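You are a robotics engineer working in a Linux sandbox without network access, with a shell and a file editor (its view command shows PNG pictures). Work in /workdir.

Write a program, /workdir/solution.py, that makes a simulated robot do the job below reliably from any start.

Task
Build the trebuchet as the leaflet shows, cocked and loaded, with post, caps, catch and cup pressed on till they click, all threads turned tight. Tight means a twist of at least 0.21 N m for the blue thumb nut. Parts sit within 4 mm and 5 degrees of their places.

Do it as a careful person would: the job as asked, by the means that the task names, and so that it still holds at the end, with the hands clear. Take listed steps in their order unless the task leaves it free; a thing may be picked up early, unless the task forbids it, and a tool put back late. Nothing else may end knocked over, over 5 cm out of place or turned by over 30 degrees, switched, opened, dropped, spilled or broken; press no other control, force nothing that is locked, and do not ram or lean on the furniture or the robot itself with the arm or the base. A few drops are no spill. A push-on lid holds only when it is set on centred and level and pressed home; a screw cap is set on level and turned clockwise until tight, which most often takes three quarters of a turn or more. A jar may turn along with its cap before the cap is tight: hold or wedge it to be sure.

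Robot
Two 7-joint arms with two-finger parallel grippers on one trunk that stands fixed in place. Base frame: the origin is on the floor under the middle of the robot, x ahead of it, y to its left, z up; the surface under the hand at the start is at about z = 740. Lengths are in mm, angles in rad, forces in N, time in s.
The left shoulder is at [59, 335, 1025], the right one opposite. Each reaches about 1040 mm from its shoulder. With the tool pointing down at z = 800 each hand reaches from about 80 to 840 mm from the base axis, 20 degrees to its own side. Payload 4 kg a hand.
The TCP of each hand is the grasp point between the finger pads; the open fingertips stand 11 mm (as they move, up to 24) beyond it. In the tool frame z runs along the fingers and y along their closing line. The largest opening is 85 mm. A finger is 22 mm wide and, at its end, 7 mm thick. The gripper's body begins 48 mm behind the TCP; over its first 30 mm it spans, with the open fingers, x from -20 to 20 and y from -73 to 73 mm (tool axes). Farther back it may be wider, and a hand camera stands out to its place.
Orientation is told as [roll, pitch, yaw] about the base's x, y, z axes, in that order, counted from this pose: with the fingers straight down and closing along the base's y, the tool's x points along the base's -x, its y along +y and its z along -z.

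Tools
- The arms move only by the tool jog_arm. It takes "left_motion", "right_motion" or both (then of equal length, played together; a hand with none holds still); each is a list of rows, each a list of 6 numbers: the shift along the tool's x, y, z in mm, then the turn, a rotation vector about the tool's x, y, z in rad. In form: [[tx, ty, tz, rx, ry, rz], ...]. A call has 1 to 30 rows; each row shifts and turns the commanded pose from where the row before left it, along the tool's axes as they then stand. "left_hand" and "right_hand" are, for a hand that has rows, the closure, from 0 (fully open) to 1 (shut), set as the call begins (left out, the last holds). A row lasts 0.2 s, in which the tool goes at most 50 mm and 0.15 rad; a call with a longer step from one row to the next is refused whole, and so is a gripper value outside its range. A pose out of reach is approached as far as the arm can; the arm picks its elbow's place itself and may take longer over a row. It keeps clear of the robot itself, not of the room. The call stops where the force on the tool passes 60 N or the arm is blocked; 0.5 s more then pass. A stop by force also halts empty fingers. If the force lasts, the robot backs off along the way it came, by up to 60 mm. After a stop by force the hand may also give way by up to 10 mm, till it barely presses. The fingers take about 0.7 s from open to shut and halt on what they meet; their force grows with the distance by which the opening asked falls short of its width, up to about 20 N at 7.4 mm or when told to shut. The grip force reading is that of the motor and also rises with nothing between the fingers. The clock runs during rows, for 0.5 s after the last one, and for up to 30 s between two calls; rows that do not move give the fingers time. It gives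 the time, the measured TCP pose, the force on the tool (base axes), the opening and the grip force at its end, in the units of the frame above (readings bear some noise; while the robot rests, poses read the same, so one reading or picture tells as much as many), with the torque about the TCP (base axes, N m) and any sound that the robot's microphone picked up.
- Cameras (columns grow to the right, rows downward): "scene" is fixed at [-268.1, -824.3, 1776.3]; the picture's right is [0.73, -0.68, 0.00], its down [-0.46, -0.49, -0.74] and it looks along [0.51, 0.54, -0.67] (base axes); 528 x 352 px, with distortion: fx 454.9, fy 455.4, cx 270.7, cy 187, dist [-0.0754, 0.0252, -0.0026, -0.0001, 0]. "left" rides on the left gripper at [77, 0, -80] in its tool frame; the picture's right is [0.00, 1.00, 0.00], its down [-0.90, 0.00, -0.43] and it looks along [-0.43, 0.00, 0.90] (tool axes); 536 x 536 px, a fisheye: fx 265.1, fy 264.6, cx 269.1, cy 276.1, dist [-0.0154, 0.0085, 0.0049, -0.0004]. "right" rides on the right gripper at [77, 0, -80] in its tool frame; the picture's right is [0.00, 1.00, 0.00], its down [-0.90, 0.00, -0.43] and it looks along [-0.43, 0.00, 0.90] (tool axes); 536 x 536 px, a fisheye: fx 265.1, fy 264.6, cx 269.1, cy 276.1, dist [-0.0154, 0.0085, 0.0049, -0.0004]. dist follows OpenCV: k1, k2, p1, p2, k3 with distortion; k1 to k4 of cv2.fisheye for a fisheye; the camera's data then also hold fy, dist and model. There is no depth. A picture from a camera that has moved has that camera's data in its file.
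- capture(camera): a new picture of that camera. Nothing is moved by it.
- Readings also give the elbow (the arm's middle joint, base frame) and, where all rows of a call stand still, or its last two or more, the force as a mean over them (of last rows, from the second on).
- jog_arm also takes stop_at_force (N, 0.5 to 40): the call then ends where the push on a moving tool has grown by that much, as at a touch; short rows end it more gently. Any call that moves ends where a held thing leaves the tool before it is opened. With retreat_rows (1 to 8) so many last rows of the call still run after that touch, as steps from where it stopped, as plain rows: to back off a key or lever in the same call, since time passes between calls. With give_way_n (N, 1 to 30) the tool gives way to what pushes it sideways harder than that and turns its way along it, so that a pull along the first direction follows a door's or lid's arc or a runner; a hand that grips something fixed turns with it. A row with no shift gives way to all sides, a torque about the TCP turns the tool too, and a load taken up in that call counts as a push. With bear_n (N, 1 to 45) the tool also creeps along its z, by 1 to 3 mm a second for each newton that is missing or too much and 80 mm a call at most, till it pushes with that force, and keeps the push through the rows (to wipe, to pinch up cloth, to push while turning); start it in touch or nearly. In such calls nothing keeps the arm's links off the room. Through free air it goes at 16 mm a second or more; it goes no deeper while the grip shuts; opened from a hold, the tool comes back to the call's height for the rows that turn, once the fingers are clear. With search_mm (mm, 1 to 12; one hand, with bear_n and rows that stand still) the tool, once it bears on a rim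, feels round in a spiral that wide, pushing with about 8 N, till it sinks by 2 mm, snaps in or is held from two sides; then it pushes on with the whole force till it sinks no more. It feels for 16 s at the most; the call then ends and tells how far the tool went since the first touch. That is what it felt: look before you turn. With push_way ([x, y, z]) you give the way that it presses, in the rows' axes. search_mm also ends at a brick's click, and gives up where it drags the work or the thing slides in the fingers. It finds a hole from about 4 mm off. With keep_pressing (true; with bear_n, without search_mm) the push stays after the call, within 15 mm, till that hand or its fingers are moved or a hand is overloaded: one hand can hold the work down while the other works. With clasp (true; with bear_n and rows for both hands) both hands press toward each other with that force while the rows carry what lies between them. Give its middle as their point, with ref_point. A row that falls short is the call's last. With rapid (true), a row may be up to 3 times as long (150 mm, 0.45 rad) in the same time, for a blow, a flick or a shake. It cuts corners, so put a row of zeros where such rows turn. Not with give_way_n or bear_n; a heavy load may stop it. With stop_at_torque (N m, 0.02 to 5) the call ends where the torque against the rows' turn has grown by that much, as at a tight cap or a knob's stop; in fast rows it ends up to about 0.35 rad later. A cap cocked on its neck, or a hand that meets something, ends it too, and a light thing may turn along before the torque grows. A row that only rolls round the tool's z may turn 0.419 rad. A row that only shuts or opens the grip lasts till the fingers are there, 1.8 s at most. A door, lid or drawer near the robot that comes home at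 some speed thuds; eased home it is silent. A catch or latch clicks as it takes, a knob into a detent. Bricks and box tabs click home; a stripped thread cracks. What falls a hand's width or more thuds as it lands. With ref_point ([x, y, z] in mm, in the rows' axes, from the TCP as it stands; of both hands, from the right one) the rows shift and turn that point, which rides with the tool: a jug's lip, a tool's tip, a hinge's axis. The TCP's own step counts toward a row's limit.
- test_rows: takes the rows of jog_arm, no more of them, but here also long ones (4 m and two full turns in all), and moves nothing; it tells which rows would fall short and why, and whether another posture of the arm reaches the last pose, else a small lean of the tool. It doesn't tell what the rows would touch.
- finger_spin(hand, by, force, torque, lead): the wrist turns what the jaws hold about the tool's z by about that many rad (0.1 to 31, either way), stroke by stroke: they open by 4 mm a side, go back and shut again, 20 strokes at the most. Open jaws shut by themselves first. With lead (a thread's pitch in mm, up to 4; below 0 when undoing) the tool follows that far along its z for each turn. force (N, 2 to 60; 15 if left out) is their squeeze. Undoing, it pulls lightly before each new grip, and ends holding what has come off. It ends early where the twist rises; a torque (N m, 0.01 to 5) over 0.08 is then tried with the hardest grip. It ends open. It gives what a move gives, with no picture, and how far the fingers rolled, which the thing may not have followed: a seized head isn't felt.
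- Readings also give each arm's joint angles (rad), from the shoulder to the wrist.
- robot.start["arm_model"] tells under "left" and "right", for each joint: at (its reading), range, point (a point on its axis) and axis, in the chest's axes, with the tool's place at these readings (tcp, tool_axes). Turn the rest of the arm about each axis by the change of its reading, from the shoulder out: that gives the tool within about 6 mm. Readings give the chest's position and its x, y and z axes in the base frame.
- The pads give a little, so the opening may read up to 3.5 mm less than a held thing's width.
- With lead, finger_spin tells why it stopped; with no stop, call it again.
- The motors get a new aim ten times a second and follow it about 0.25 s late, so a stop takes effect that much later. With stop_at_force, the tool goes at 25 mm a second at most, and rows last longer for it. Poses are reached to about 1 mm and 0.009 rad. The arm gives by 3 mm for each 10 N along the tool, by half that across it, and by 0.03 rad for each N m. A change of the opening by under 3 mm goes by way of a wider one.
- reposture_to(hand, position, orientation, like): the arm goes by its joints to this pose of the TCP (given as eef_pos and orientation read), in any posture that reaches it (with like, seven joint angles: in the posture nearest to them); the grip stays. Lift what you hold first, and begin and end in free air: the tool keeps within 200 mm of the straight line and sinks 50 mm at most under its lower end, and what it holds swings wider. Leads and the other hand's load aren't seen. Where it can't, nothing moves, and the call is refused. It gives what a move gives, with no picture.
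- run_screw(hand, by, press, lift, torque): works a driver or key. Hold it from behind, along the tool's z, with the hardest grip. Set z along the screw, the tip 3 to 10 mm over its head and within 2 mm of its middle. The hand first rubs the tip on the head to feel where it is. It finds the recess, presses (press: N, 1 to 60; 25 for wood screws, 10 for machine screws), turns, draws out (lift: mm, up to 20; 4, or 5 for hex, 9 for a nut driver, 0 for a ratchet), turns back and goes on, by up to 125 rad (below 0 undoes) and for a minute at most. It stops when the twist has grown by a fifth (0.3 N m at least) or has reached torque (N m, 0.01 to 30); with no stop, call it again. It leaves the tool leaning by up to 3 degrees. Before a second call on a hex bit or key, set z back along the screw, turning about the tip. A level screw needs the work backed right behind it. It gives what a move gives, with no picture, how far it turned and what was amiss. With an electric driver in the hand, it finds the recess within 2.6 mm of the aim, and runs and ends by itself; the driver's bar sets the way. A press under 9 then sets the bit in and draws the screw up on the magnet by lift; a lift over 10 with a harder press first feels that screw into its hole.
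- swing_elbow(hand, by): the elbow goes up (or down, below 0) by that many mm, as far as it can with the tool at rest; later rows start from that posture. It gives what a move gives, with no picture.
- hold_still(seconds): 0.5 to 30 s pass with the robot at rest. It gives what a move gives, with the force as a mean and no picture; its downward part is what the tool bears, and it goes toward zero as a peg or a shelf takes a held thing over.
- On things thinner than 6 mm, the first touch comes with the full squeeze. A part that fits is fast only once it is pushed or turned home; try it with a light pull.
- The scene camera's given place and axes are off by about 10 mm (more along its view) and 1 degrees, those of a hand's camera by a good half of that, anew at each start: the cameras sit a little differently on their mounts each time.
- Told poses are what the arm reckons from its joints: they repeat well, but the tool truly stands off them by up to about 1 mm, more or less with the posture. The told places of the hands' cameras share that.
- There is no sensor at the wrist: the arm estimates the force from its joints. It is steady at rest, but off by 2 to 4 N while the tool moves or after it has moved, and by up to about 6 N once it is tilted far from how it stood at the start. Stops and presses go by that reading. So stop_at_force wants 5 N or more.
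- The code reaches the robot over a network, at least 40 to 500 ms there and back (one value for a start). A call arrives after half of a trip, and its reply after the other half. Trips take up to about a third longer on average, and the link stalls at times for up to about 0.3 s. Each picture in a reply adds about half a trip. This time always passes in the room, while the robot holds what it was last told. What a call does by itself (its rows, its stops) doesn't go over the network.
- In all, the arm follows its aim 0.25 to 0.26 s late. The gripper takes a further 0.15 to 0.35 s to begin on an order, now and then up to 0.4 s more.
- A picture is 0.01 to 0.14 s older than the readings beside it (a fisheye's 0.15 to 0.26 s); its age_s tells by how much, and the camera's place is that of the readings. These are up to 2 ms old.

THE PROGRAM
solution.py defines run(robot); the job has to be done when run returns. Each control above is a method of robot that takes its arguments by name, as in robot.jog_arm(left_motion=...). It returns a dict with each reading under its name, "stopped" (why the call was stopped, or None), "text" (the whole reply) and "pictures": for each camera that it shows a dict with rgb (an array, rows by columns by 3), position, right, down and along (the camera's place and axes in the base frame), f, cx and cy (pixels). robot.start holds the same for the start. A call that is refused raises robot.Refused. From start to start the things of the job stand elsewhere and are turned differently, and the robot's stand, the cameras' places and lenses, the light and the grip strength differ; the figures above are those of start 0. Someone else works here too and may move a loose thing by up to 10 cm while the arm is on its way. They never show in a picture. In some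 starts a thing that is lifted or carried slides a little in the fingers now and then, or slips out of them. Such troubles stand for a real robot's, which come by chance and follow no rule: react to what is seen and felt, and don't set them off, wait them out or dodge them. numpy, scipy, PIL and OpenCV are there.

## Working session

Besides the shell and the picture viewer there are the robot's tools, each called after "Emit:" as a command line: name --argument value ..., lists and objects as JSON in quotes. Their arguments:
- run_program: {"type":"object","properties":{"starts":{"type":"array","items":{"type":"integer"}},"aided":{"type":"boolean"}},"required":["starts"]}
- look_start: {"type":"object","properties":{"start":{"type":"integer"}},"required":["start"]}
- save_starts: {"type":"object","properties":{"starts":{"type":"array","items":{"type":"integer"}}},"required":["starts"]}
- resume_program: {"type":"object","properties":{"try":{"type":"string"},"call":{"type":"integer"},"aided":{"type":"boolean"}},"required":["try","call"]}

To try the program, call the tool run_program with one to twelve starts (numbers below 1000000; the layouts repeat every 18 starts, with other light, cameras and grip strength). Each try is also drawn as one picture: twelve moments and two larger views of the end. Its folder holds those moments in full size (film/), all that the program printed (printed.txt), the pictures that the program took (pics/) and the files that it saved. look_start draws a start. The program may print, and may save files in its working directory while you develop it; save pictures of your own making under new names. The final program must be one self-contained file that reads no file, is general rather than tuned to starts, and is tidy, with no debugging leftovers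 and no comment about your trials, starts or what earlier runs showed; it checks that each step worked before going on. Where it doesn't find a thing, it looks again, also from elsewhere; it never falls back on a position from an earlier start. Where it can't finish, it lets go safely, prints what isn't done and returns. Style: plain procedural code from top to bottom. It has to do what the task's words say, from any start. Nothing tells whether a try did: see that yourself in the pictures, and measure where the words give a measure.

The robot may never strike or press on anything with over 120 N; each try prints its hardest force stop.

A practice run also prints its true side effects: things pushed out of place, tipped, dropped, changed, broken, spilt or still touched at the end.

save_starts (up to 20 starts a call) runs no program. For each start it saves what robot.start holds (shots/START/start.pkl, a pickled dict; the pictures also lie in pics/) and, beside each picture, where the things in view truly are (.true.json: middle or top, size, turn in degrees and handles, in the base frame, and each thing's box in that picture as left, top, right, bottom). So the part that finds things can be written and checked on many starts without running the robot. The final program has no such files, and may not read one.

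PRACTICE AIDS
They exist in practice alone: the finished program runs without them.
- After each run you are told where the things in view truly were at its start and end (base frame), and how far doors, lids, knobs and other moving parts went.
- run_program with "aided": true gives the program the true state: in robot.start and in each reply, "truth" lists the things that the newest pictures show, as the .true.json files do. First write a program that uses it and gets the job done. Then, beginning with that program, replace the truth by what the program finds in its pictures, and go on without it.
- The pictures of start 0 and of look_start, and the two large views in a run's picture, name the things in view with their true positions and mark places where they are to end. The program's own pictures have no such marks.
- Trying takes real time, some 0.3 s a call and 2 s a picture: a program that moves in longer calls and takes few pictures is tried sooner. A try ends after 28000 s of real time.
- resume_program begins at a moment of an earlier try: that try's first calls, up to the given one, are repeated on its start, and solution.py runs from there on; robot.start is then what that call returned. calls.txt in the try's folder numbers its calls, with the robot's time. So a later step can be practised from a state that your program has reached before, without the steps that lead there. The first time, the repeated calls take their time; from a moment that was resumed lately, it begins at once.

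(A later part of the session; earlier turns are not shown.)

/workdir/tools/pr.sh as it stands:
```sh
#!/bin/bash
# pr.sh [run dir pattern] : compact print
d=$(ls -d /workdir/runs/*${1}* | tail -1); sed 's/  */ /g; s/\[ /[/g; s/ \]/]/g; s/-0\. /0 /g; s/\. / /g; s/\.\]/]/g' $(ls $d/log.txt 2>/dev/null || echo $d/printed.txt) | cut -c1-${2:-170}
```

```bash
cd /workdir; cat dev/p4_find.py; cat dev/p1_geo.py
```

```text
# ---------------------------------------------------------------- finding things
# Samples of each colour as log(red / green), log(blue / green) and log(brightness), all relative to the table's.
COLOURS = dict(
    table=[(0, 0, 0.2), (0, 0.02, -0.25)],
    grey=[(0.16, -0.13, -0.25), (0.18, -0.15, 0.2), (0.19, -0.17, 0.65)],
    dark=[(-0.02, 0.05, -0.95), (0.13, -0.1, -0.9), (0.15, -0.12, -1.5)],
    sage=[(0.07, -0.17, -0.6), (0.11, -0.22, -0.2), (0.13, -0.21, 0.25)],
    cream=[(0.25, -0.32, -0.05), (0.22, -0.28, 0.5)],
    wood=[(0.36, -0.47, 0.3), (0.42, -0.52, -0.3), (0.5, -0.6, 0.1)],
    teal=[(-0.55, -0.23, -0.6), (-0.55, -0.23, 0), (-0.22, -0.2, 0.2)],
    purple=[(0.42, 0, 0.3), (0.55, 0.1, -0.5), (0.8, 0.25, -0.3)],
    red=[(0.7, -0.18, 0.1), (1.2, -0.27, -0.4)],
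    orange=[(0.75, -0.65, 0.2), (0.83, -1.0, -0.2)],
    yellow=[(0.3, -0.75, 0.4), (0.35, -1.2, 0)],
    blue=[(0.06, 0.12, 0.35), (-0.1, 0.2, 0.3), (-0.22, 0.32, -0.2), (-0.25, 0.4, -0.7)],
)
NAMES = list(COLOURS)


def tones(rgb, table):
    log = np.log((rgb + 6) / (table + 6)).astype(np.float32)
    return np.stack([log[..., 0] - log[..., 1], log[..., 2] - log[..., 1], log.mean(-1)], -1)


def classify(tone):
    """The number of the nearest colour."""
    scale = np.array([1, 1, 0.22], np.float32)
    samples = np.array([s for name in NAMES for s in COLOURS[name]], np.float32) * scale
    number = np.array([i for i, name in enumerate(NAMES) for _ in COLOURS[name]], np.uint8)
    return number[((samples ** 2).sum(1) - 2 * (tone * scale) @ samples.T).argmin(-1)]


def table_colour(views):
    """The table's colour in one camera's pictures: the bluest part of the work area and what is like it."""
    pts = grid(np.arange(300, 850, 10.0), np.arange(-500, 500, 10.0), [TABLE]).reshape(-1, 3)
    rgb = np.vstack([sample(v['soft'], uv[in_picture(v, uv)]) for v in views for uv in [pixels(v, pts)]])
    tone = tones(rgb, np.zeros(3))
    blueness = tone[:, 1] - 0.3 * np.abs(tone[:, 0] + tone[:, 1])
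    table = np.median(rgb[blueness > np.percentile(blueness, 85)], 0)
    for _ in range(2):
        table = np.median(rgb[classify(tones(rgb, table)) == 0], 0)
    return table


def labels(view):
    """The picture as colour numbers counted from 1, with 0 where the hand or the lens's rim hides the scene."""
    if 'labels' not in view:
        uv = grid(np.arange(134) * 4 + 1.5, np.arange(134) * 4 + 1.5)[..., ::-1].reshape(-1, 2)
        eye = view['cam'][:3, 3]
        blind = ~in_picture(view, uv) | hidden(eye + 400 * rays(view, uv), eye, view['fingers'], -2)
        clear = np.kron(~blind.reshape(134, 134), np.ones((4, 4), np.uint8))
        some, table = view['soft'][2::4, 2::4][clear[2::4, 2::4] > 0], view['table']
        blue = some[classify(tones(some, table)) == 0]
        if len(blue) > 600:
            table = np.median(blue, 0)
        view['labels'] = (classify(tones(view['soft'], table)) + 1) * clear
    return view['labels']


# For each kind: its colours, and the turns that take it from upright to the other ways in which it can lie.
ON_SIDE, ON_END = rx(np.pi / 2), ry(np.pi / 2)
LOOKS = dict(
    base=('wood', []), rack=('wood cream', []), rest=('wood cream', []), leaflet=('cream grey', []),
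    ring=('dark grey', []), ball=('orange', []),
    arm=('teal', [FLIP]), tower=('cream', [ON_SIDE]), post=('sage', [ON_END, ON_SIDE]), tie=('teal', [ON_END, ON_SIDE]),
    catch=('red', [ON_END, ON_SIDE, ry(2.13), rx(2.04)]), cap=('purple', [ON_END, ON_SIDE, FLIP]),
    block=('grey dark', [ON_SIDE]), disc=('grey cream', [ON_SIDE]), nut=('blue', [ON_SIDE]), cup=('yellow', [ON_SIDE, FLIP]))
LAYERS = np.array([3, 7, 12, 17, 23, 30, 38, 47, 60, 80, 100, 120, 140, 153])
CELL = 3.0
FLAT, LEANING = (5, 5, 0.02, 2e-4, 2e-4, 0.15), (3, 3, 0.3, 0.04, 0.04, 0.05)
FREE, SEATED = (5, 5, 2, 0.06, 0.06, 0.15), (1.5, 1.5, 0.05, 0.003, 0.003, 0.03)


def middle(thing):
    return apply(thing['T'], SHAPES[thing['kind']]['middle'])


def solids_of(things):
    return [solid for t in things for solid in placed(SHAPES[t['kind']]['solids'], t['T'])]


def others_than(job, thing):
    return [t for t in job['things'] if t is not thing and t['T'] is not None]


def ground(things, xy):
    """The height of what a loose thing would lie on at these places: the table, or the plate of the base or rack."""
    z = np.full(xy.shape[:-1], TABLE)
    for t in things:
        if t['kind'] in ('base', 'rack'):
            S, half, _ = solids_of([t])[0]
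            z[np.all(np.abs((xy - S[:2, 3]) @ S[:2, :2]) < half[:2], -1)] = S[2, 3] + half[2]
    return z


def lying(kind, R):
    """The pose of a thing so turned, with its lowest point at height 0 and its middle over the origin."""
    form = SHAPES[kind]
    return frame(R, np.r_[-(R @ form['middle'])[:2], -(form['skin'] @ R[2]).min() if kind != 'base' else 0])


def turn_between(kind, A, B):
    """The least angle between two poses of a thing, given its symmetries."""
    trace = np.einsum('ij,sji->s', A[:3, :3].T @ B[:3, :3], ALIKE[kind][:, :3, :3]).max()
    return np.arccos(np.clip((trace - 1) / 2, -1, 1))


def coloured(label, kind):
    return np.isin(label, [NAMES.index(name) + 1 for name in LOOKS[kind][0].split()])


def evidence(view, kind, things):
    """Two pictures: where the view shows the kind's colours, and where known things leave it clear at all."""
    seen = (labels(view) > 0).astype(np.uint8)
    for t in things:
        for solid in solids_of([t])[t['kind'] in ('base', 'rack'):]:
            pts = solid_points([solid], max(8, solid[1].max() / 4))
            ahead = (pts - view['cam'][:3, 3]) @ view['cam'][:3, 2] > 20
            if ahead.any():
                cv2.fillConvexPoly(seen, cv2.convexHull(pixels(view, pts[ahead]).round().astype(np.int32)), 0)
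    return np.dstack([coloured(labels(view), kind) * seen, seen]).astype(np.float32)


def share(views, proofs, pts, prior=0.2):
    """The share of the views, the nearer counting more, that show the wanted colour at each point."""
    total = np.zeros(pts.shape[:-1] + (2,)) + (0.05 * prior, 0.05)
    for view, proof in zip(views, proofs):
        total += sample(proof, pixels(view, pts)) * (9e4 / ((pts - view['cam'][:3, 3]) ** 2).sum(-1))[..., None]
    return total[..., 0] / total[..., 1]


def template(kind, T):
    """Points of the search layers in a thing at T and just round it, as (x, y, layer), and the weight of each."""
    form, rng = SHAPES[kind], np.random.default_rng(0)
    skin = apply(T, form['skin'])
    gap = max(1.5, form['radius'] / 45)
    layers = np.flatnonzero((LAYERS < min(skin[:, 2].max(), form['top'])) & (LAYERS > skin[:, 2].min()))
    cells = grid(*[np.arange(skin[:, i].min() - 12, skin[:, i].max() + 12, gap) for i in (0, 1)], layers).reshape(-1, 3)
    depth = depth_in(np.c_[cells[:, :2], LAYERS[cells[:, 2].astype(int)]], placed(form['solids'], T))
    inside = rng.permutation(cells[depth > 1.2])[:90]
    around = rng.permutation(cells[(depth < -3) & (depth > -7 - gap)])[:70]
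    return np.vstack([inside, around]), np.r_[np.full(len(inside), 1 / len(inside)), np.full(len(around), -0.6 / len(around))]


def guesses(kind, views, proofs, things, rests, centre, reach):
    """Poses round the centre at which the kind's colours fill its shape and end there, the likeliest first."""
    radius = SHAPES[kind]['radius']
    cell = CELL if radius < 100 else 1.5 * CELL
    rim = int((radius + 20) / cell)
    half = (np.array(reach) / cell).astype(int)
    xy = centre[:2] + cell * grid(*[np.arange(-n - rim, n + rim + 1) for n in half])
    floor, shares, found = ground(things, xy), {}, []
    for rest in rests:
        cells, weights = template(kind, rest)
        for k in set(cells[:, 2].astype(int)) - set(shares):
            shares[k] = share(views, proofs, np.dstack([xy, floor + LAYERS[k]])).astype(np.float32)
        tried = []
        for yaw in np.linspace(0, 2 * np.pi, 24 * int(np.ceil(radius / 40)), endpoint=False):
            T = frame(rz(yaw)) @ rest
            if any(turn_between(kind, T, U) < 0.01 for U in tried):
                continue
            tried.append(T)
            score = np.zeros(2 * half + 1, np.float32)
            for (i, j), k, w in zip((cells[:, :2] @ rz(yaw)[:2, :2].T / cell + rim).round().astype(int), cells[:, 2], weights):
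                score += np.float32(w) * shares[int(k)][i:i + score.shape[0], j:j + score.shape[1]]
            for _ in range(4):
                i, j = np.unravel_index(score.argmax(), score.shape)
                found.append((score[i, j], shift(*xy[i + rim, j + rim], floor[i + rim, j + rim]) @ T))
                score[max(0, i - 6):i + 7, max(0, j - 6):j + 7] = -1
    found.sort(key=lambda f: -f[0])
    kept, centre = [], SHAPES[kind]['middle']
    for score, T in found:
        if score > max(0.12, 0.45 * found[0][0]) and len(kept) < 10 and not any(
                length(apply(T, centre) - apply(U, centre)) < 0.4 * radius and turn_between(kind, T, U) < 0.6 for U in kept):
            kept.append(T)
    return kept


def best_views(views, kind, T, blockers, count):
    """The views that show the most of a thing at T, the largest."""
    pts = apply(T, SHAPES[kind]['core'][:30])

    def worth(view):
        eye = view['cam'][:3, 3]
        near = in_the_way(blockers + view['fingers'], eye, pts.mean(0), SHAPES[kind]['radius'])
        return np.mean(in_picture(view, pixels(view, pts)) & ~hidden(pts, eye, near)) / length(pts.mean(0) - eye)

    ranked = sorted([(worth(view), i) for i, view in enumerate(views)], reverse=True)
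    return [views[i] for w, i in ranked[:count] if w > 0.4 * ranked[0][0]]


def likeness(views, kind, T, blockers, support):
    """The edges' support times the share of the thing that has its colours.

    Plain edges make up for glare. A thing that would be nearly all hidden counts for little."""
    pts, right, seen = apply(T, SHAPES[kind]['core']), 0, 1
    for view in views:
        eye, label = view['cam'][:3, 3], sample(labels(view), pixels(view, pts), cv2.INTER_NEAREST)
        label = label[(label > 0) & ~hidden(pts, eye, in_the_way(blockers, eye, pts.mean(0), SHAPES[kind]['radius']))]
        right, seen = right + coloured(label, kind).sum(), seen + len(label)
    return support * np.clip(2 * support - 0.9, right / (seen + 2), 1) * min(1, 4 * seen / len(pts))


def merit(found):
    return found[1]


def judge(job, thing, views, seeds, sigma):
    """Fits a thing from each of the seeds. Gives the best pose, or None, and how well that fits (0 to 1)."""
    kind, blockers = thing['kind'], solids_of(others_than(job, thing))
    form, twins = SHAPES[kind], solids_of([t for t in others_than(job, thing) if t['kind'] == kind])

    def attempt(T):
        use = best_views(views, kind, T, blockers, 5)
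        if not use:
            return None, 0.0
        T, support = fit(use, form, T, sigma, blockers)
        if np.mean(depth_in(apply(T, form['core']), twins) > 0) > 0.15:
            return None, 0.0
        return T, likeness(use, kind, T, blockers, support)

    ranked = sorted([attempt(T) for T in seeds] + [(None, 0.0)], key=merit, reverse=True)
    best, wide = ranked[0], np.abs(form['skin'][:, :2]).max()
    for T, quality in ranked[:2]:
        for _ in range(2 * (0.1 < quality < 0.55 and quality > 0.6 * best[1])):
            axes = frame(p=apply(T, form['middle']))
            near = [axes @ frame(rz(s * 6 / wide)) @ inv(axes) @ T for s in (-1, 1)]
            U, better = max([attempt(U) for U in near + [T @ shift(s * 5) for s in (-1, 1)]], key=merit)
            if better < quality + 0.02:
                break
            T, quality = U, better
        best = max(best, (T, quality), key=merit)
    return best


def find(job, thing, views, centre, reach, tumbled=False):
    """Seeks a thing by its colours within reach of the centre, as judge does from seeds."""
    kind, things = thing['kind'], others_than(job, thing)
    rests = [lying(kind, R) for R in [np.eye(3)] + LOOKS[kind][1] * tumbled]
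    if kind == 'arm':
        rests = [shift(z=12.5) @ rests[0]] + rests * tumbled
    seeds = guesses(kind, views, [evidence(view, kind, things) for view in views], things, rests, centre, reach)
    if kind == 'leaflet':
        seeds = [T for T in seeds if T[0, 0] > 0.7]
    return judge(job, thing, views, seeds, FREE if len(views) > 1 and (tumbled or kind == 'arm') else FLAT)


def roll_of_cap(view, T, blockers):
    """A cap has the same outline on each of its four long faces. Gives the pose in which its closed walls look plain."""
    eye, rolls = view['cam'][:3, 3], [T @ shift(z=7.4) @ frame(rx(k * np.pi / 2)) for k in range(4)]
    facing = max(rolls, key=lambda C: C[:3, 2] @ (eye - C[:3, 3]))
    face = apply(facing, grid(np.arange(-14.5, 15), np.arange(-5, 5.5), [7.3])[:, :, 0])
    tone = np.log(sample(view['soft'], pixels(view, face)) + 10)
    busy = np.clip(np.hypot(*map(length, np.gradient(tone, axis=(0, 1)))) / 0.09 - 0.55, 0, 1).ravel()
    seen = ~hidden(face.reshape(-1, 3), eye, blockers + view['fingers'])

    def score(U):
        x, _, z = apply(inv(U), face.reshape(-1, 3)).T
        wall = (z > 1) & ((np.abs(x) > 8) | (z > 12))
        return 0.5 * fit([view], SHAPES['cap'], U, FLAT, blockers)[1] - np.mean(np.where(wall, busy, 0.25) * seen)

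    poses = [C @ shift(z=-7.4) for C in rolls]
    return poses[np.argmax([score(U) + 0.03 * (k == 0) for k, U in enumerate(poses)])]


"""Builds the trebuchet of the leaflet, one hand at a time, from what the two hand cameras show.

Lengths are in mm and angles in rad. A pose is a 4 x 4 matrix; a thing's origin is the middle of its underside.
"""
from contextlib import suppress
from functools import cache

import cv2
import numpy as np
from scipy.spatial.transform import Rotation


# ---------------------------------------------------------------- geometry
def turn(vec):
    return cv2.Rodrigues(np.array(vec, float))[0]


def rx(a):
    return turn([a, 0, 0])


def ry(a):
    return turn([0, a, 0])


def rz(a):
    return turn([0, 0, a])


def frame(R=np.eye(3), p=(0, 0, 0)):
    T = np.eye(4)
    T[:3, :3], T[:3, 3] = R, p
    return T


def shift(x=0.0, y=0.0, z=0.0):
    return frame(p=(x, y, z))


def inv(T):
    return frame(T[:3, :3].T, -T[:3, :3].T @ T[:3, 3])


def apply(T, pts):
    return np.asarray(pts, float) @ T[:3, :3].T + T[:3, 3]


def length(v):
    return np.linalg.norm(v, axis=-1)


def unit(v):
    v = np.asarray(v, float)
    return v / (length(v)[..., None] + 1e-12)


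def wrap(a):
    return (a + np.pi) % (2 * np.pi) - np.pi


def rotvec(R):
    return Rotation.from_matrix(R).as_rotvec()


def nudge(T, d):
    """T turned by d[3:] about its own origin and shifted by d[:3], both in the outer axes."""
    return frame(turn(d[3:]) @ T[:3, :3], T[:3, 3] + d[:3])


def grid(*axes):
    return np.stack(np.meshgrid(*axes, indexing='ij'), -1)
```

```bash
cd /workdir; ls runs | tail -14; tools/pr.sh 031_start59 170 | awk '/TAKE tie/{f=1} f' | head -120
```

```text
030_start52
030_start53
031_start54
031_start55
031_start56
031_start57
031_start58
031_start59
031_start60
031_start62
031_start63
031_start64
031_start66
031_start70
[396s c169 v42] TAKE tie right cost2.9 w14.0 tips[0 0 1.9] [518 143.2 766.4] y35 t0.0 
[409s c173 v43] judge tie 1 1 q0.89 [518.7 142.2 740] y-145 t0.0 err[-0.3 0.2 0.6]
[414s c175 v43] down free [0 -0.7 -0.4] r0.4 F [-0.9 0.3 0.9]
[421s c180 v44] taken 14.0 [-0.5 0 0.4]
[426s c181 v44] DROP 0.66 [587.9 -2.2 922.1]
[427s c182 v44] > jog_arm {'right_hand': 0.7769953051643192} heard: thud
[429s c183 v44] PUT False
[434s c188 v45] judge tie 1 1 q0.00 [606.7 -29.9 785] y-4 t0.0 err[21.7 -16.9 21.6] tilt46
[442s c191 v46] judge tie 2 1 q0.00 [606.8 -31.9 785] y-1 t0.0 err[21.8 -18.9 21.6] tilt46
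[442s c191 v46] judge tie 2 13 q0.00 [605.1 -29.7 788.4] y-7 t5.0 err[20.5 -16.7 25] tilt46
[442s c191 v46] IS_SEATED False
[465s c202 v49] judge tie 3 10 q0.48 [584.7 -13.3 761.3] y173 t5.0 err[0.1 -0.4 -2.1] tilt46
[465s c202 v49] SEEK None
[465s c202 v49] TAKE tie left cost3.9 w14.0 tips[0 0 1.9] [555.8 376.9 766.4] y-3 t0.0 
[491s c207 v50] judge tie 1 1 q0.97 [555.9 376.2 740] y177 t0.0 err[-0.1 0.2 0.6]
[495s c209 v50] down free [0.1 0 0.3] r0.3 F [0.5 -0.5 2]
[502s c214 v51] taken 14.0 [0.1 0 -0.4]
[513s c218 v52] inhand s0.70 [0.3 0.2 -0.4] [1.3 -0.4 0.4] err[-0.1 0.3 -0.2]
[519s c220 v52] down free [0.4 -0.2 0.2] r0.4 F [1.6 -2.3 3.1]
[524s c225 v53] judge tie 1 1 q0.77 [604.6 -33.1 785] y-2 t0.1 err[0.6 0.9 0.6]
[524s c225 v53] IS_SEATED True
[524s c225 v53] DROPTEST tie dropped ok 129
[567s c238 v56] judge tie 3 10 q0.41 [585.5 -12 758.8] y172 t2.9 err[0.5 0.8 -4.6] tilt46
[567s c238 v56] SEEK None
[597s c249 v59] judge tie 3 10 q0.49 [584.8 -13.5 762.1] y173 t7.3 err[-0.1 0.1 -1.3] tilt46
[597s c249 v59] SEEK None
[633s c260 v62] judge tie 3 10 q0.44 [585.1 -11.8 758.8] y173 t2.4 err[0.3 1.1 -4.6] tilt46
[633s c260 v62] SEEK None
[664s c271 v65] judge tie 3 10 q0.46 [579.6 -15 749.4] y170 t20.5 err[-4 -1.3 -14.3] tilt46
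[664s c271 v65] SEEK None
[695s c282 v68] judge tie 3 10 q0.45 [583.6 -15.1 761.9] y174 t78.5 err[-1 2.4 -7.1] tilt46
[695s c282 v68] SEEK None
[736s c293 v71] judge tie 3 10 q0.49 [584.4 -12.1 761.5] y173 t9.4 err[-0.1 0.3 -1.9] tilt46
[736s c293 v71] SEEK None
[767s c304 v74] judge tie 3 10 q0.49 [584.3 -13.4 760.4] y173 t5.6 err[-0.3 -0.3 -3.1] tilt46
[767s c304 v74] SEEK None
[800s c315 v77] judge tie 3 10 q0.44 [584.8 -14.6 763.2] y175 t79.1 err[0.2 2.9 -5.7] tilt46
[800s c315 v77] SEEK None
[839s c326 v80] judge tie 3 10 q0.51 [584.5 -13.6 761.6] y173 t5.2 err[-0.3 -0.3 -1.9] tilt46
[839s c326 v80] SEEK None
[870s c337 v83] judge tie 3 10 q0.48 [585.1 -13.4 762] y173 t5.4 err[0.2 0 -1.4] tilt46
[870s c337 v83] SEEK None
[898s c348 v86] judge tie 3 10 q0.48 [584.1 -15.6 748.9] y170 t20.3 err[0.5 -1.9 -14.8] tilt46
[898s c348 v86] SEEK None
[925s c359 v89] judge tie 3 10 q0.50 [579.2 -14.7 749.9] y170 t20.9 err[-4.2 -1.1 -13.8] tilt46
[925s c359 v89] SEEK None
[957s c370 v92] judge tie 3 10 q0.46 [586 -13.5 761.9] y173 t3.4 err[1.2 -0.3 -1.5] tilt46
[957s c370 v92] SEEK None
[991s c381 v95] judge tie 3 10 q0.46 [584.9 -13.4 761.2] y173 t3.9 err[0.2 -0.2 -2.2] tilt46
[991s c381 v95] SEEK None
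[991s c381 v95] DROPTEST tie FAILED 466
[991s c381 v95] TAKE post left cost1.7 w16 tips[0 -7 114.9] [686.6 252.9 886.1] y124 t30.0 
[1012s c386 v96] Traceback (most recent call last):
 File "solution.py", line 1700, in _
 try: g(robot)
 ~^^^^^^^
 File "solution.py", line 1602, in run
 while done < len(STEPS) and build(job, STEPS[done]):
 ~~~~~^^^^^^^^^^^^^^^^^^
 File "solution.py", line 1632, in <lambda>
 g = globals()[name]; globals()[name] = lambda *a, **k: f(g, *a, **k)
 ~^^^^^^^^^^^^
 File "solution.py", line 1714, in _
 try: ok = not (_N.get('nodisc') and step[0] in ('disc', 'nut') or _N.get('nocup')) and g(job, step)
 ~^^^^^^^^^^^
 File "solution.py", line 1584, in build
 if plan['hand'] and take(job, part, plan):
 ~~~~^^^^^^^^^^^^^^^^^
 File "solution.py", line 1632, in <lambda>
 g = globals()[name]; globals()[name] = lambda *a, **k: f(g, *a, **k)
 ~^^^^^^^^^^^^
 File "solution.py", line 1664, in _
 ok = g(job, part, plan); _log(' taken' if ok else ' NOT TAKEN', opening(job, plan['hand']), (inv(plan['grip']) @ part['grip'])[:3, 3] if ok else ''); return ok
 File "solution.py", line 1279, in take
 views = [look(job, hand)]
 ~~~~^^^^^^^^^^^
 File "solution.py", line 1644, in look
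 pickle.dump(dict(pic=r['pictures'][hand], hand=hand, truth=_N['truth'], state=_state(job), call=_N['call'], r={k: v for k, v in job['reply'].items() if k not in ('pictur
 ~~~~~~^^^^^
 File "solution.py", line 1628, in _state
 return dict(things=[{k: v for k, v in t.items()} for t in job['things']], built=[next(i for i, t in enumerate(job['things']) if t is b) for b in job['built']],
 ~~~~^^^^^^^^^^^^^^^^^^^^^^^^^^^^^^^^^^^^^^^^^^^^^^^^^^
StopIteration

[1012s c386 v96] real built 6
```

```bash
cd /workdir; tools/pr.sh 031_start63 190 | awk '/TAKE catch/{f=1} f' | grep -v 'down free\|  taken\|File\|~\|^ *\^' | head -130
```

```text
[661s c341 v74] TAKE catch right cost1.5 w5.6 tips[0 0 16.5] [417.7 140.4 780.9] y122 t0.0 
[666s c344 v75] judge catch 1 1 q0.78 [417.4 139.8 740] y32 t0.0 err[0.4 -0.2 0.3]
[677s c351 v76] taken 5.9 [0.3 0 -0]
[681s c352 v76] DROP 0.7 [479.1 -109.4 986.6]
[682s c353 v76] > jog_arm {'right_hand': 0.8720657276995305} heard: thud
[684s c354 v76] PUT False
[707s c368 v79] judge catch 3 10 q0.57 [413.2 -206.2 758.8] y-88 t50.5 err[-7.6 -2.6 -4.3] tilt180
[707s c368 v79] SEEK None
[707s c368 v79] TAKE catch left cost16.1 w22.6 tips[0 2.3 8.8] [403.5 -205.4 775] y-176 t11.0 RELAY [370.1 42.1 758.7] y135 t90.0
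[732s c372 v80] judge catch 1 1 q0.25 [411.5 -205.4 758.8] y98 t50.5 err[-8.9 -3 -4.3] tilt180
[732s c372 v80] judge catch 1 8 q0.43 [421.1 -204.8 740] y92 t0.0 err[11.1 1.2 0.3] tilt180
[732s c372 v80] NOT TAKEN 35.3 
[732s c372 v80] TAKE catch right cost1.9 w5.6 tips[0 0 16.5] [421.1 -204.8 780.9] y-178 t0.0 
[746s c377 v81] judge catch 1 1 q0.37 [418 -205.9 740] y87 t0.0 err[8 0.1 0.3] tilt180
[746s c377 v81] judge catch 1 8 q0.37 [418 -205.6 740] y98 t0.0 err[8 0.4 0.3] tilt180
[751s c379 v81] down TOUCH [-0.7 0.3 12] r0.2 F [0.8 0.9 1.7]
[753s c380 v81] BACK_OFF False
[753s c380 v81] NOT TAKEN 17.6 
[753s c380 v81] TAKE catch right cost2.6 w5.6 tips[0 1 18.1] [412.7 -205.6 781.7] y-3 t15.0 
[761s c383 v82] judge catch 1 1 q0.25 [415.7 -206.3 740] y-91 t0.0 
[761s c383 v82] judge catch 1 7 q0.37 [405.7 -206 740] y88 t0.0 
[761s c383 v82] NOT TAKEN 17.6 
[782s c394 v85] judge catch 3 10 q0.60 [405.8 -205.4 771.4] y91 t32.0 
[782s c394 v85] SEEK None
[782s c394 v85] TAKE catch left cost14.2 w22.6 tips[0 -9.9 17.3] [412 -204.8 775] y180 t15.0 RELAY [370.1 42.1 758.7] y-45 t90.0
[807s c398 v86] judge catch 1 1 q0.75 [406.6 -205.1 771.4] y91 t32.0 
[818s c405 v87] taken 22.9 [0.1 0 0.2]
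[830s c409 v88] inhand s0.85 [-1 0.3 3.1] [-0.8 10.8 1.2] err[1.5 1.4 1.9] tilt123
[834s c411 v88] down TOUCH [0.1 0.1 1] r0.2 F [-1.5 3 -1]
[838s c414 v88] TAKE catch left cost9.0 w5.6 tips[0 8.1 22.4] [342.1 14.1 768.8] y-135 t45.0 RELAY [360 -40 740] y180 t0.0
[854s c418 v89] judge catch 1 1 q0.53 [371.8 45.5 759.7] y138 t90.0 err[5.2 4.9 2.7] tilt116
[864s c425 v90] taken 5.9 [0.6 0 -1.3]
[871s c428 v91] inhand s0.70 [-2.7 -0.3 5.4] [1.4 -10.9 -1.8] err[0.6 4.3 -7] tilt15
[876s c430 v91] down TOUCH [-0.7 0.8 -6.3] r0.2 F [-1.5 3.3 -0.5]
[880s c433 v91] TAKE catch right cost1.5 w5.6 tips[0 0 16.5] [360 -40 780.9] y90 t0.0 
[890s c437 v92] judge catch 1 1 q0.89 [358.2 -41.7 740] y-2 t0.0 err[0.2 -0.7 0.3]
[900s c444 v93] taken 5.9 [-0.4 0 -0.3]
[907s c447 v94] inhand s0.87 [-0.2 0 0] [0 0.4 -0.4] err[-0.6 0.6 -0.1]
[912s c450 v94] > jog_arm {'bear_n': 8} heard: snap
[912s c450 v94] press 8 {} [-0.4 -0.1 -1.1] F [-1 -0.7 8.8]
[918s c455 v95] judge catch 1 1 q0.83 [508.7 -235.1 900] y-90 t0.1 err[-0.2 -0.1 0.3]
[918s c455 v95] IS_SEATED True
[918s c455 v95] DROPTEST catch dropped ok 257
[918s c455 v95] TAKE cap right cost3.5 w34.5 tips[0 0 1.9] [429.3 62.7 765.2] y77 t0.0 
[926s c458 v96] judge cap 1 1 q0.88 [428.6 61.9 740] y-13 t0.0 err[-0.4 -0.1 0.4]
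[937s c465 v97] taken 34.4 [0.8 0 -0.5]
[939s c466 v97] DROP 0.25 [428.3 62.3 854.3]
[940s c467 v97] > jog_arm {'right_hand': 0.5375586854460095} heard: thud
[942s c468 v97] PUT False
[968s c483 v100] judge cap 3 10 q0.81 [430.2 64.2 739.9] y170 t3.0 err[-0.2 0.1 0.3]
[968s c483 v100] SEEK None
[968s c483 v100] TAKE cap left cost3.7 w34.5 tips[0 0 1.9] [730.5 217.9 765.2] y13 t0.0 
[976s c486 v101] judge cap 1 1 q0.68 [729.8 218 740] y-78 t0.0 err[-0.2 1 0.4]
[987s c493 v102] taken 34.4 [0 0 0.4]
[994s c496 v103] inhand s0.95 [-0.2 0 0.1] [-0.2 0.2 0.2] err[0.7 0.4 -0.4]
[998s c498 v103] > jog_arm {'stop_at_force': 6} heard: snap | stopped in row 11 (left hand): the force on the tool changed by as much as was asked; the commanded pose now lies on the row's l
[998s c498 v103] down TOUCH [-0.2 -0.4 0.1] r0.2 F [0 0.7 0.7]
[1003s c503 v104] judge cap 1 1 q0.80 [541.7 -89.6 905] y-89 t0.1 err[-0.3 0.4 -0.6]
[1003s c503 v104] IS_SEATED True
[1003s c503 v104] DROPTEST cap dropped ok 85
[1003s c503 v104] TAKE cap left cost3.7 w34.5 tips[0 0 3.4] [428.8 64 766.6] y-100 t3.0 
[1010s c506 v105] judge cap 1 1 q0.88 [430 64.1 740.2] y170 t0.7 err[0 0 0.6]
[1022s c513 v106] taken 34.4 [0.5 0 -0.2]
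[1028s c516 v107] inhand s0.97 [-0.1 0.1 -0.3] [0.3 0.5 0.4] err[0.2 0 0.6] tilt1
[1032s c518 v107] > jog_arm {'stop_at_force': 6} heard: snap
[1038s c523 v108] judge cap 1 1 q0.86 [472.1 -90.7 905] y-89 t0.1 err[0.1 0.3 -0.6]
[1038s c523 v108] IS_SEATED True
[1038s c523 v108] TAKE disc right cost1.5 w39.5 tips[0 0 3.2] [498.2 -538.3 766] y-105 t0.0 
[1055s c528 v109] judge disc 1 1 q0.80 [498.4 -538.5 740] y75 t0.0 err[0.4 0.5 0.5]
[1067s c535 v110] taken 39.2 [0.2 0 -0.2]
[1077s c539 v111] inhand s0.65 [0.2 -0.2 -0.2] [-0.2 -0.5 0] err[0.1 0.3 0.2]
[1084s c541 v111] down TOUCH [-0.3 0.1 0.3] r0.2 F [1.3 -0.6 1.5]
[1089s c546 v112] seat [-0.1 -1.6 0]
[1089s c546 v112] judge disc 1 1 q0.73 [503.4 -26 912.7] y-89 t0.1 err[0.4 0 0.2]
[1089s c546 v112] IS_SEATED True
[1089s c546 v112] TAKE disc right cost1.5 w39.5 tips[0 0 3.2] [619.9 -302.1 766] y-0 t0.0 
[1096s c549 v113] judge disc 1 1 q0.76 [620 -302.3 740] y180 t0.0 err[0 -0.3 0.5]
[1107s c556 v114] taken 39.2 [0 0 -0.4]
[1113s c559 v115] inhand s0.67 [0.1 0.3 -0.1] [0.4 -0.2 -0] err[-0.1 0.5 -0.1]
[1113s c559 v115] seat [0.7 -1.6 -0]
[1125s c566 v116] judge disc 1 1 q0.69 [504.5 -26.5 921.7] y-89 t0.1 err[0.5 0.5 0.2]
[1125s c566 v116] IS_SEATED True
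[1125s c566 v116] TAKE disc right cost1.5 w39.5 tips[0 0 3.2] [414 -380.2 766] y-105 t0.0 
[1135s c570 v117] judge disc 1 1 q0.78 [414.2 -380.6 740] y75 t0.0 err[0.2 -0.6 0.5]
[1146s c577 v118] taken 39.6 [-0.3 0 0.2]
[1156s c581 v119] inhand s0.66 [-0.1 -0.2 -0.3] [-0.4 -0.3 0] err[-0.1 0.6 0.3]
[1161s c583 v119] down TOUCH [0.2 0.2 0.2] r0.5 F [-0.6 1.1 1.6]
[1166s c588 v120] seat [1 -1.7 0]
[1166s c588 v120] judge disc 1 1 q0.60 [503.8 -25.1 930.7] y-89 t0.1 err[0.8 0 0.2]
[1166s c588 v120] IS_SEATED True
[1166s c588 v120] TAKE nut right cost0.9 w29.5 tips[0 0 1.5] [351.7 -535.9 765.3] y-135 t0.0 
[1178s c592 v121] judge nut 1 1 q0.66 [351.8 -535.7 740] y45 t0.0 
[1189s c599 v122] taken 29.2 [0 0 -0.1]
[1199s c603 v123] inhand s0.25 [1.5 -0.2 -1.4] [0.4 0.2 -0] 
[1199s c603 v123] seat [-0.3 -1.6 -0]
[1204s c605 v123] down TOUCH [0.1 0.9 3.7] r0.2 F [0.1 0.6 0.1]
[1205s c606 v123] press 8 {} [-0.2 -0.3 -0.2] F [0.1 2.1 7.8]
[1208s c609 v124] inhand s0.30 [-0.2 2.1 -0.3] [7.5 0.1 0.1] 
[1213s c611 v124] down TOUCH [0.6 0.5 3.2] r0.4 F [0.3 -0.4 2.1]
[1214s c612 v124] press 8 {} [-0.2 0 -0.2] F [0.7 -0.1 7.9]
[1218s c615 v124] > jog_arm {} heard: thud, thud
[1220s c617 v125] judge nut 1 1 q0.00 [505.6 -26.6 947.2] y-89 t0.0 
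[1226s c620 v126] judge nut 2 1 q0.00 [505.5 -26.6 947.2] y-89 t0.0 
[1226s c620 v126] judge nut 2 13 q0.00 [502.2 -25 951.1] y-90 t10.1 
[1226s c620 v126] IS_SEATED False
[1246s c631 v129] judge nut 3 10 q0.07 [532.8 -92.2 768.3] y91 t87.8 
[1300s c663 v139] judge nut 13 4 q0.01 [598.9 87.3 750] y-0 t0.0 
[1300s c663 v139] judge nut 13 10 q0.03 [510.2 -235.4 747.5] y0 t4.5 
[1300s c663 v139] SEEK None
[1356s c695 v149] judge nut 10 4 q0.04 [561.7 222.1 750] y0 t0.0 
[1356s c695 v149] judge nut 10 10 q0.05 [509.1 -236.3 747.5] y-0 t3.2 
[1356s c695 v149] DROPTEST nut FAILED 190
[1356s c695 v149] TAKE cup right cost0.0 w48.6 tips[0 0 6] [667.5 -380 767.4] y-90 t0.0 
[1366s c698 v150] Traceback (most recent call last):
 try: g(robot)
 while done < len(STEPS) and build(job, STEPS[done]):
 g = globals()[name]; globals()[name] = lambda *a, **k: f(g, *a, **k)
 try: ok = not (_N.get('nodisc') and step[0] in ('disc', 'nut') or _N.get('nocup')) and g(job, step)
 if plan['hand'] and take(job, part, plan):
 g = globals()[name]; globals()[name] = lambda *a, **k: f(g, *a, **k)
 ok = g(job, part, plan); _log(' taken' if ok else ' NOT TAKEN', opening(job, plan['hand']), (inv(plan['grip']) @ part['grip'])[:3, 3] if ok else ''); return ok
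 views = [look(job, hand)]
 pickle.dump(dict(pic=r['pictures'][hand], hand=hand, truth=_N['truth'], state=_state(job), call=_N['call'], r={k: v for k, v in job['reply'].items() if k not in ('pictures', 'truth', 'text'
 return dict(things=[{k: v for k, v in t.items()} for t in job['things']], built=[next(i for i, t in enumerate(job['things']) if t is b) for b in job['built']],
StopIteration

[1366s c698 v150] real built 15
```

```bash
cd /workdir; cat tools/v.py; grep -h -A3 'TAKE nut' runs/03[01]*/log.txt | head -0; for d in runs/02[89]* runs/03[01]*; do echo "$(basename $d): $(awk '/TAKE nut/{f=1} /finger_spin/{f=0} f' $d/log.txt $d/printed.txt 2>/dev/null | grep -E 'inhand|down TOUCH|press|IS_SEAT' | sed 's/^\[[^]]*\]//; s/  */ /g; s/\[ /[/g; s/ \]/]/g; s/F \[.*//' | head -8 | tr '\n' ';' | cut -c1-260)"; done
```

```text
import sys, pickle, time, glob, os
for _p in sorted(glob.glob('/workdir/dev/p[1-9]_*.py')): exec(compile(open(_p).read(), _p, 'exec'))
np.set_printoptions(precision=2, suppress=True, linewidth=170)
def ld(path, mount=None):
    d = pickle.load(open(path, 'rb')); h = d['hand']
    v = make_view(d['pic'], tool(dict(reply=d['r']), h), d['r'][h + '_opening'], MOUNT if mount is None else mount[h]); v['name'] = os.path.basename(path)[:-4]; v['rgb'] = d['pic']['rgb']; v['hand'] = h; v['opening'] = d['r'][h + '_opening']; return v
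def survey_set(s):
    D = glob.glob(f'/workdir/runs/006_start{s}')[0]
    return [ld(f'{D}/{h}{n}.pkl') for h in 'lr' for n in 's01234'], pickle.load(open(D + '/truth.pkl', 'rb'))
def pose(x, y, z, deg=0): return frame(rz(np.radians(deg)), (x, y, z))
def yawof(T): return np.degrees(np.arctan2(T[1, 0], T[0, 0]))
def stack(ims, cols):
    h = max(i.shape[0] for i in ims); w = max(i.shape[1] for i in ims)
    ims = [cv2.copyMakeBorder(i, 0, h - i.shape[0] + 2, 0, w - i.shape[1] + 2, cv2.BORDER_CONSTANT) for i in ims]
    while len(ims) % cols: ims.append(ims[0] * 0)
    return np.vstack([np.hstack(ims[i:i + cols]) for i in range(0, len(ims), cols)])
def draw(view, items, size=500, half=None, label=None, centre=None):
    U, W = [np.zeros((0, 2))], [np.zeros(0)]
    for form, T, oth in items:
        pts, slope, off, w = measure(view, form, T, list(oth) + (view['fingers'] if len(form['solids']) > 1 or form['radius'] > 3 else []), 1.5); U.append(pixels(view, pts)); W.append((np.abs(off) < 0.75) * w)
    U = np.vstack(U); W = np.concatenate(W)
    c = np.array(centre) if centre is not None else (np.round((U.min(0) + U.max(0)) / 2).astype(int) if len(U) and half != 268 else np.array([268, 268]))
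    h = half or (int((U.max(0) - U.min(0)).max() / 2 + 12) if len(U) else 268); s = size / 2 / h
    im = cv2.copyMakeBorder(view['soft'][..., ::-1], 400, 400, 400, 400, cv2.BORDER_CONSTANT)[400 + c[1] - h:400 + c[1] + h, 400 + c[0] - h:400 + c[0] + h]
    im = cv2.resize((255 * (im.clip(0, 255) / 255.) ** 0.75).astype(np.uint8), (size, size), interpolation=cv2.INTER_CUBIC)
    for u, w in zip(U, W):
        q = (u - c + h + 0.5) * s - 0.5; cv2.circle(im, (int(q[0] * 8), int(q[1] * 8)), 6, (0, 255, 0) if w > 0.4 else (0, 0, 255), -1, cv2.LINE_AA, 3)
    im = im[::-1, ::-1].copy(); cv2.putText(im, label or view.get('name', ''), (5, 18), 0, 0.55, (0, 255, 255), 2); return im
KIND = {'ballast block': ('block', 15), 'tower frame': ('tower', 80), 'cross tie': ('tie', 4.5), 'throwing arm': ('arm', 26.5), 'counterweight disc': ('disc', 4.5), 'contest ball': ('ball', 26), 'bearing cap': ('cap', 7.4), 'catch post': ('post', 77.3), 'arm catch': ('catch', 14.3), 'blue thumb nut': ('nut', 7), 'throwing cup': ('cup', 14), 'trebuchet base': ('base', 19.4)}
def true_things(truth):
    out = []
    for t in truth:
        k, hh = KIND[t['name']]; z = t['centre'][2] - hh
        out.append((k, pose(*t['centre'][:2], 740 if abs(z - 740) < 2 else z, t['yaw'])))
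    return out
PAL = np.array([(40,0,60),(200,150,110),(170,170,170),(30,30,30),(60,130,100),(200,240,255),(70,130,190),(0,220,0),(255,0,200),(0,0,255),(0,130,255),(0,255,255),(255,0,0)], np.uint8)
def cal_set(s):
    V, truth = survey_set(s); cal = pickle.load(open('/workdir/dev/cal6.pkl', 'rb'))
    for h in ('left', 'right'):
        W = [v for v in V if v['hand'] == h]
        for v in W: v['cam'] = v['tool'] @ cal[s][0][h]
        t = table_colour(W)
        for v in W: v['table'] = t
    return V, truth, cal[s][1]
def survey2(s):
    D = sorted(glob.glob(f'/workdir/runs/02[4-9]_start{s}'))[0]
    return [ld(f'{D}/{h}{n}.pkl') for h in 'lr' for n in 's0123456'], pickle.load(open(D + '/truth.pkl', 'rb'))
def showm(m): return np.r_[m[:3, 3] - MOUNT[:3, 3], np.degrees(rotvec(m[:3, :3] @ MOUNT[:3, :3].T))]
def calset(s):
    V, truth = survey2(s); B = [T for k, T in true_things(truth) if k == 'base'][0]
    for h in ('left', 'right'):
        W = [v for v in V if v['hand'] == h]; m, base, q = calibrate(W, B); t = table_colour(W)
        for v in W: v['table'] = t
    return V, truth, base
def dimfit(sets, make, p0, steps, sigma=(3, 3, 0.01, 1e-4, 1e-4, 0.05), rounds=3):
    """sets: list of [views, T, blockers]; coordinate descent on summed edge support"""
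    p = dict(p0)
    def score(p):
        form = make(**p); tot = n = 0
        for views, T, bl in sets:
            for v in views:
                _, _, off, w = measure(v, form, T, bl + v['fingers'], 2.0); tot += (w * np.exp(-(off / 0.6) ** 2)).sum(); n += len(w)
        return tot / n
    for r in range(rounds):
        for S in sets: S[1], q = fit(S[0], make(**p), S[1], sigma, S[2])
        for k in steps:
            c = [(score(dict(p, **{k: p[k] + d * steps[k] / (1 + r)})), d) for d in (-3, -2, -1, 0, 1, 2, 3)]
            p[k] += max(c)[1] * steps[k] / (1 + r)
        print(round(max(c)[0], 3), {k: round(x, 1) for k, x in p.items()})
    return p
def anyset(s):
    if glob.glob(f'/workdir/runs/024_start{s}'): return calset(s)
    return cal_set(s)
def ldrun(run, n):
    D = sorted(glob.glob(f'/workdir/runs/{run}*'))[0]; d = pickle.load(open(f'{D}/v{n:03d}.pkl', 'rb')); st = d['state']; h = d['hand']
    job = dict(st); job['built'] = [st['things'][i] for i in st['built']]; job['reply'] = d['r']; job['truth'] = d['truth']; job['call'] = d['call']
    v = make_view(d['pic'], tool(dict(reply=d['r']), h), d['r'][h + '_opening'], st['mount'][h]); v['table'] = st['table'].get(h); v['name'] = f'v{n}'; v['rgb'] = d['pic']['rgb']; v['hand'] = h; v['opening'] = d['r'][h + '_opening']
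    return job, v
def terr(job, kind, T):
    c = apply(T, SHAPES[kind]['middle']); tr = [t for t in job['truth'] if KIND.get(t['name'], ('',))[0] == kind]
    return c - min(tr, key=lambda t: length(t['centre'] - c))['centre'] if tr else None
def held(job, v):
    c = [t for t in job['things'] if 'grip' in t and not any(t is b for b in job['built'])]
    return c[0] if len(c) == 1 else min(c, key=lambda t: abs(len(t['kind'])))
028_start0: 
028_start23: 
028_start24: 
028_start33: 
029_start37: 
029_start38: 
029_start39: 
029_start40: 
029_start43: 
029_start44: 
029_start45: 
029_start46: 
029_start47: 
029_start48: 
029_start49: 
029_start50: 
030_start36:  inhand s0.58 [0.1 -0. -0.3] [-0.7 -0.1 0.] ; IS_SEATED True;
030_start37:  inhand s0.74 [-0. -0. -0.] [-0.5 -0.1 0.] ; down TOUCH [0.7 0. 7.2] r0.4 ; press 8 {} [-0.4 0.3 -7.8] ; IS_SEATED True;
030_start41:  inhand s0.70 [-0. 0.5 -0.] [1.1 -0.1 -0.] ; IS_SEATED True;
030_start42:  inhand s0.85 [0.7 -0.2 -0.5] [-1.3 -13.6 -0.6] ; IS_SEATED True;
030_start44:  inhand s0.63 [-0.1 -0. -0.3] [-0.2 0.2 -0.] ; IS_SEATED True;
030_start45:  inhand s0.75 [0.1 0. -0.3] [-0.9 -0.3 0.1] ; IS_SEATED True;
030_start47:  inhand s0.61 [-0.3 0.3 -0.1] [0.8 0.3 0.] ; IS_SEATED True;
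030_start48:  inhand s0.65 [-0.1 0.4 -0.2] [1. -0.1 -0.2] ; IS_SEATED True;
030_start50:  inhand s0.74 [0.1 0.1 -0.2] [-0.2 -0.2 -0.] ; IS_SEATED True;
030_start51:  inhand s0.83 [1. 0.3 1.] [0.8 -5.5 0.2] ; down TOUCH [0.6 -0.1 -0.9] r0.3 ; IS_SEATED True;
030_start52: 
030_start53:  inhand s0.67 [0.1 0.6 -0.6] [1.2 -0.2 -0.3] ; IS_SEATED True;
031_start54: 
031_start55: 
031_start56:  inhand s0.65 [-0.4 0.1 0.1] [-0.3 0.5 0.1] ; IS_SEATED True;
031_start57:  IS_SEATED False;
031_start58: 
031_start59: 
031_start60:  inhand s0.64 [-0.3 0.1 0.3] [0.1 0.6 -0.] ; IS_SEATED True;
031_start62: 
031_start63:  inhand s0.25 [1.5 -0.2 -1.4] [0.4 0.2 -0.] ; down TOUCH [0.1 0.9 3.7] r0.2 ; press 8 {} [-0.2 -0.3 -0.2] ; inhand s0.30 [-0.2 2.1 -0.3] [7.5 0.1 0.1] ; down TOUCH [0.6 0.5 3.2] r0.4 ; press 8 {} [-0.2 0. -0.2] ; IS_SEATED False;
031_start64:  inhand s0.70 [-0.1 0.2 -0.3] [0.6 0.3 -0.] ; IS_SEATED True;
031_start66:  inhand s0.64 [-0.5 0. 0.4] [-0.7 0.5 0.2] ; IS_SEATED True;
031_start70:  inhand s0.73 [0.2 0. 0.] [-0.3 -0.4 -0.1] ; IS_SEATED True;
```

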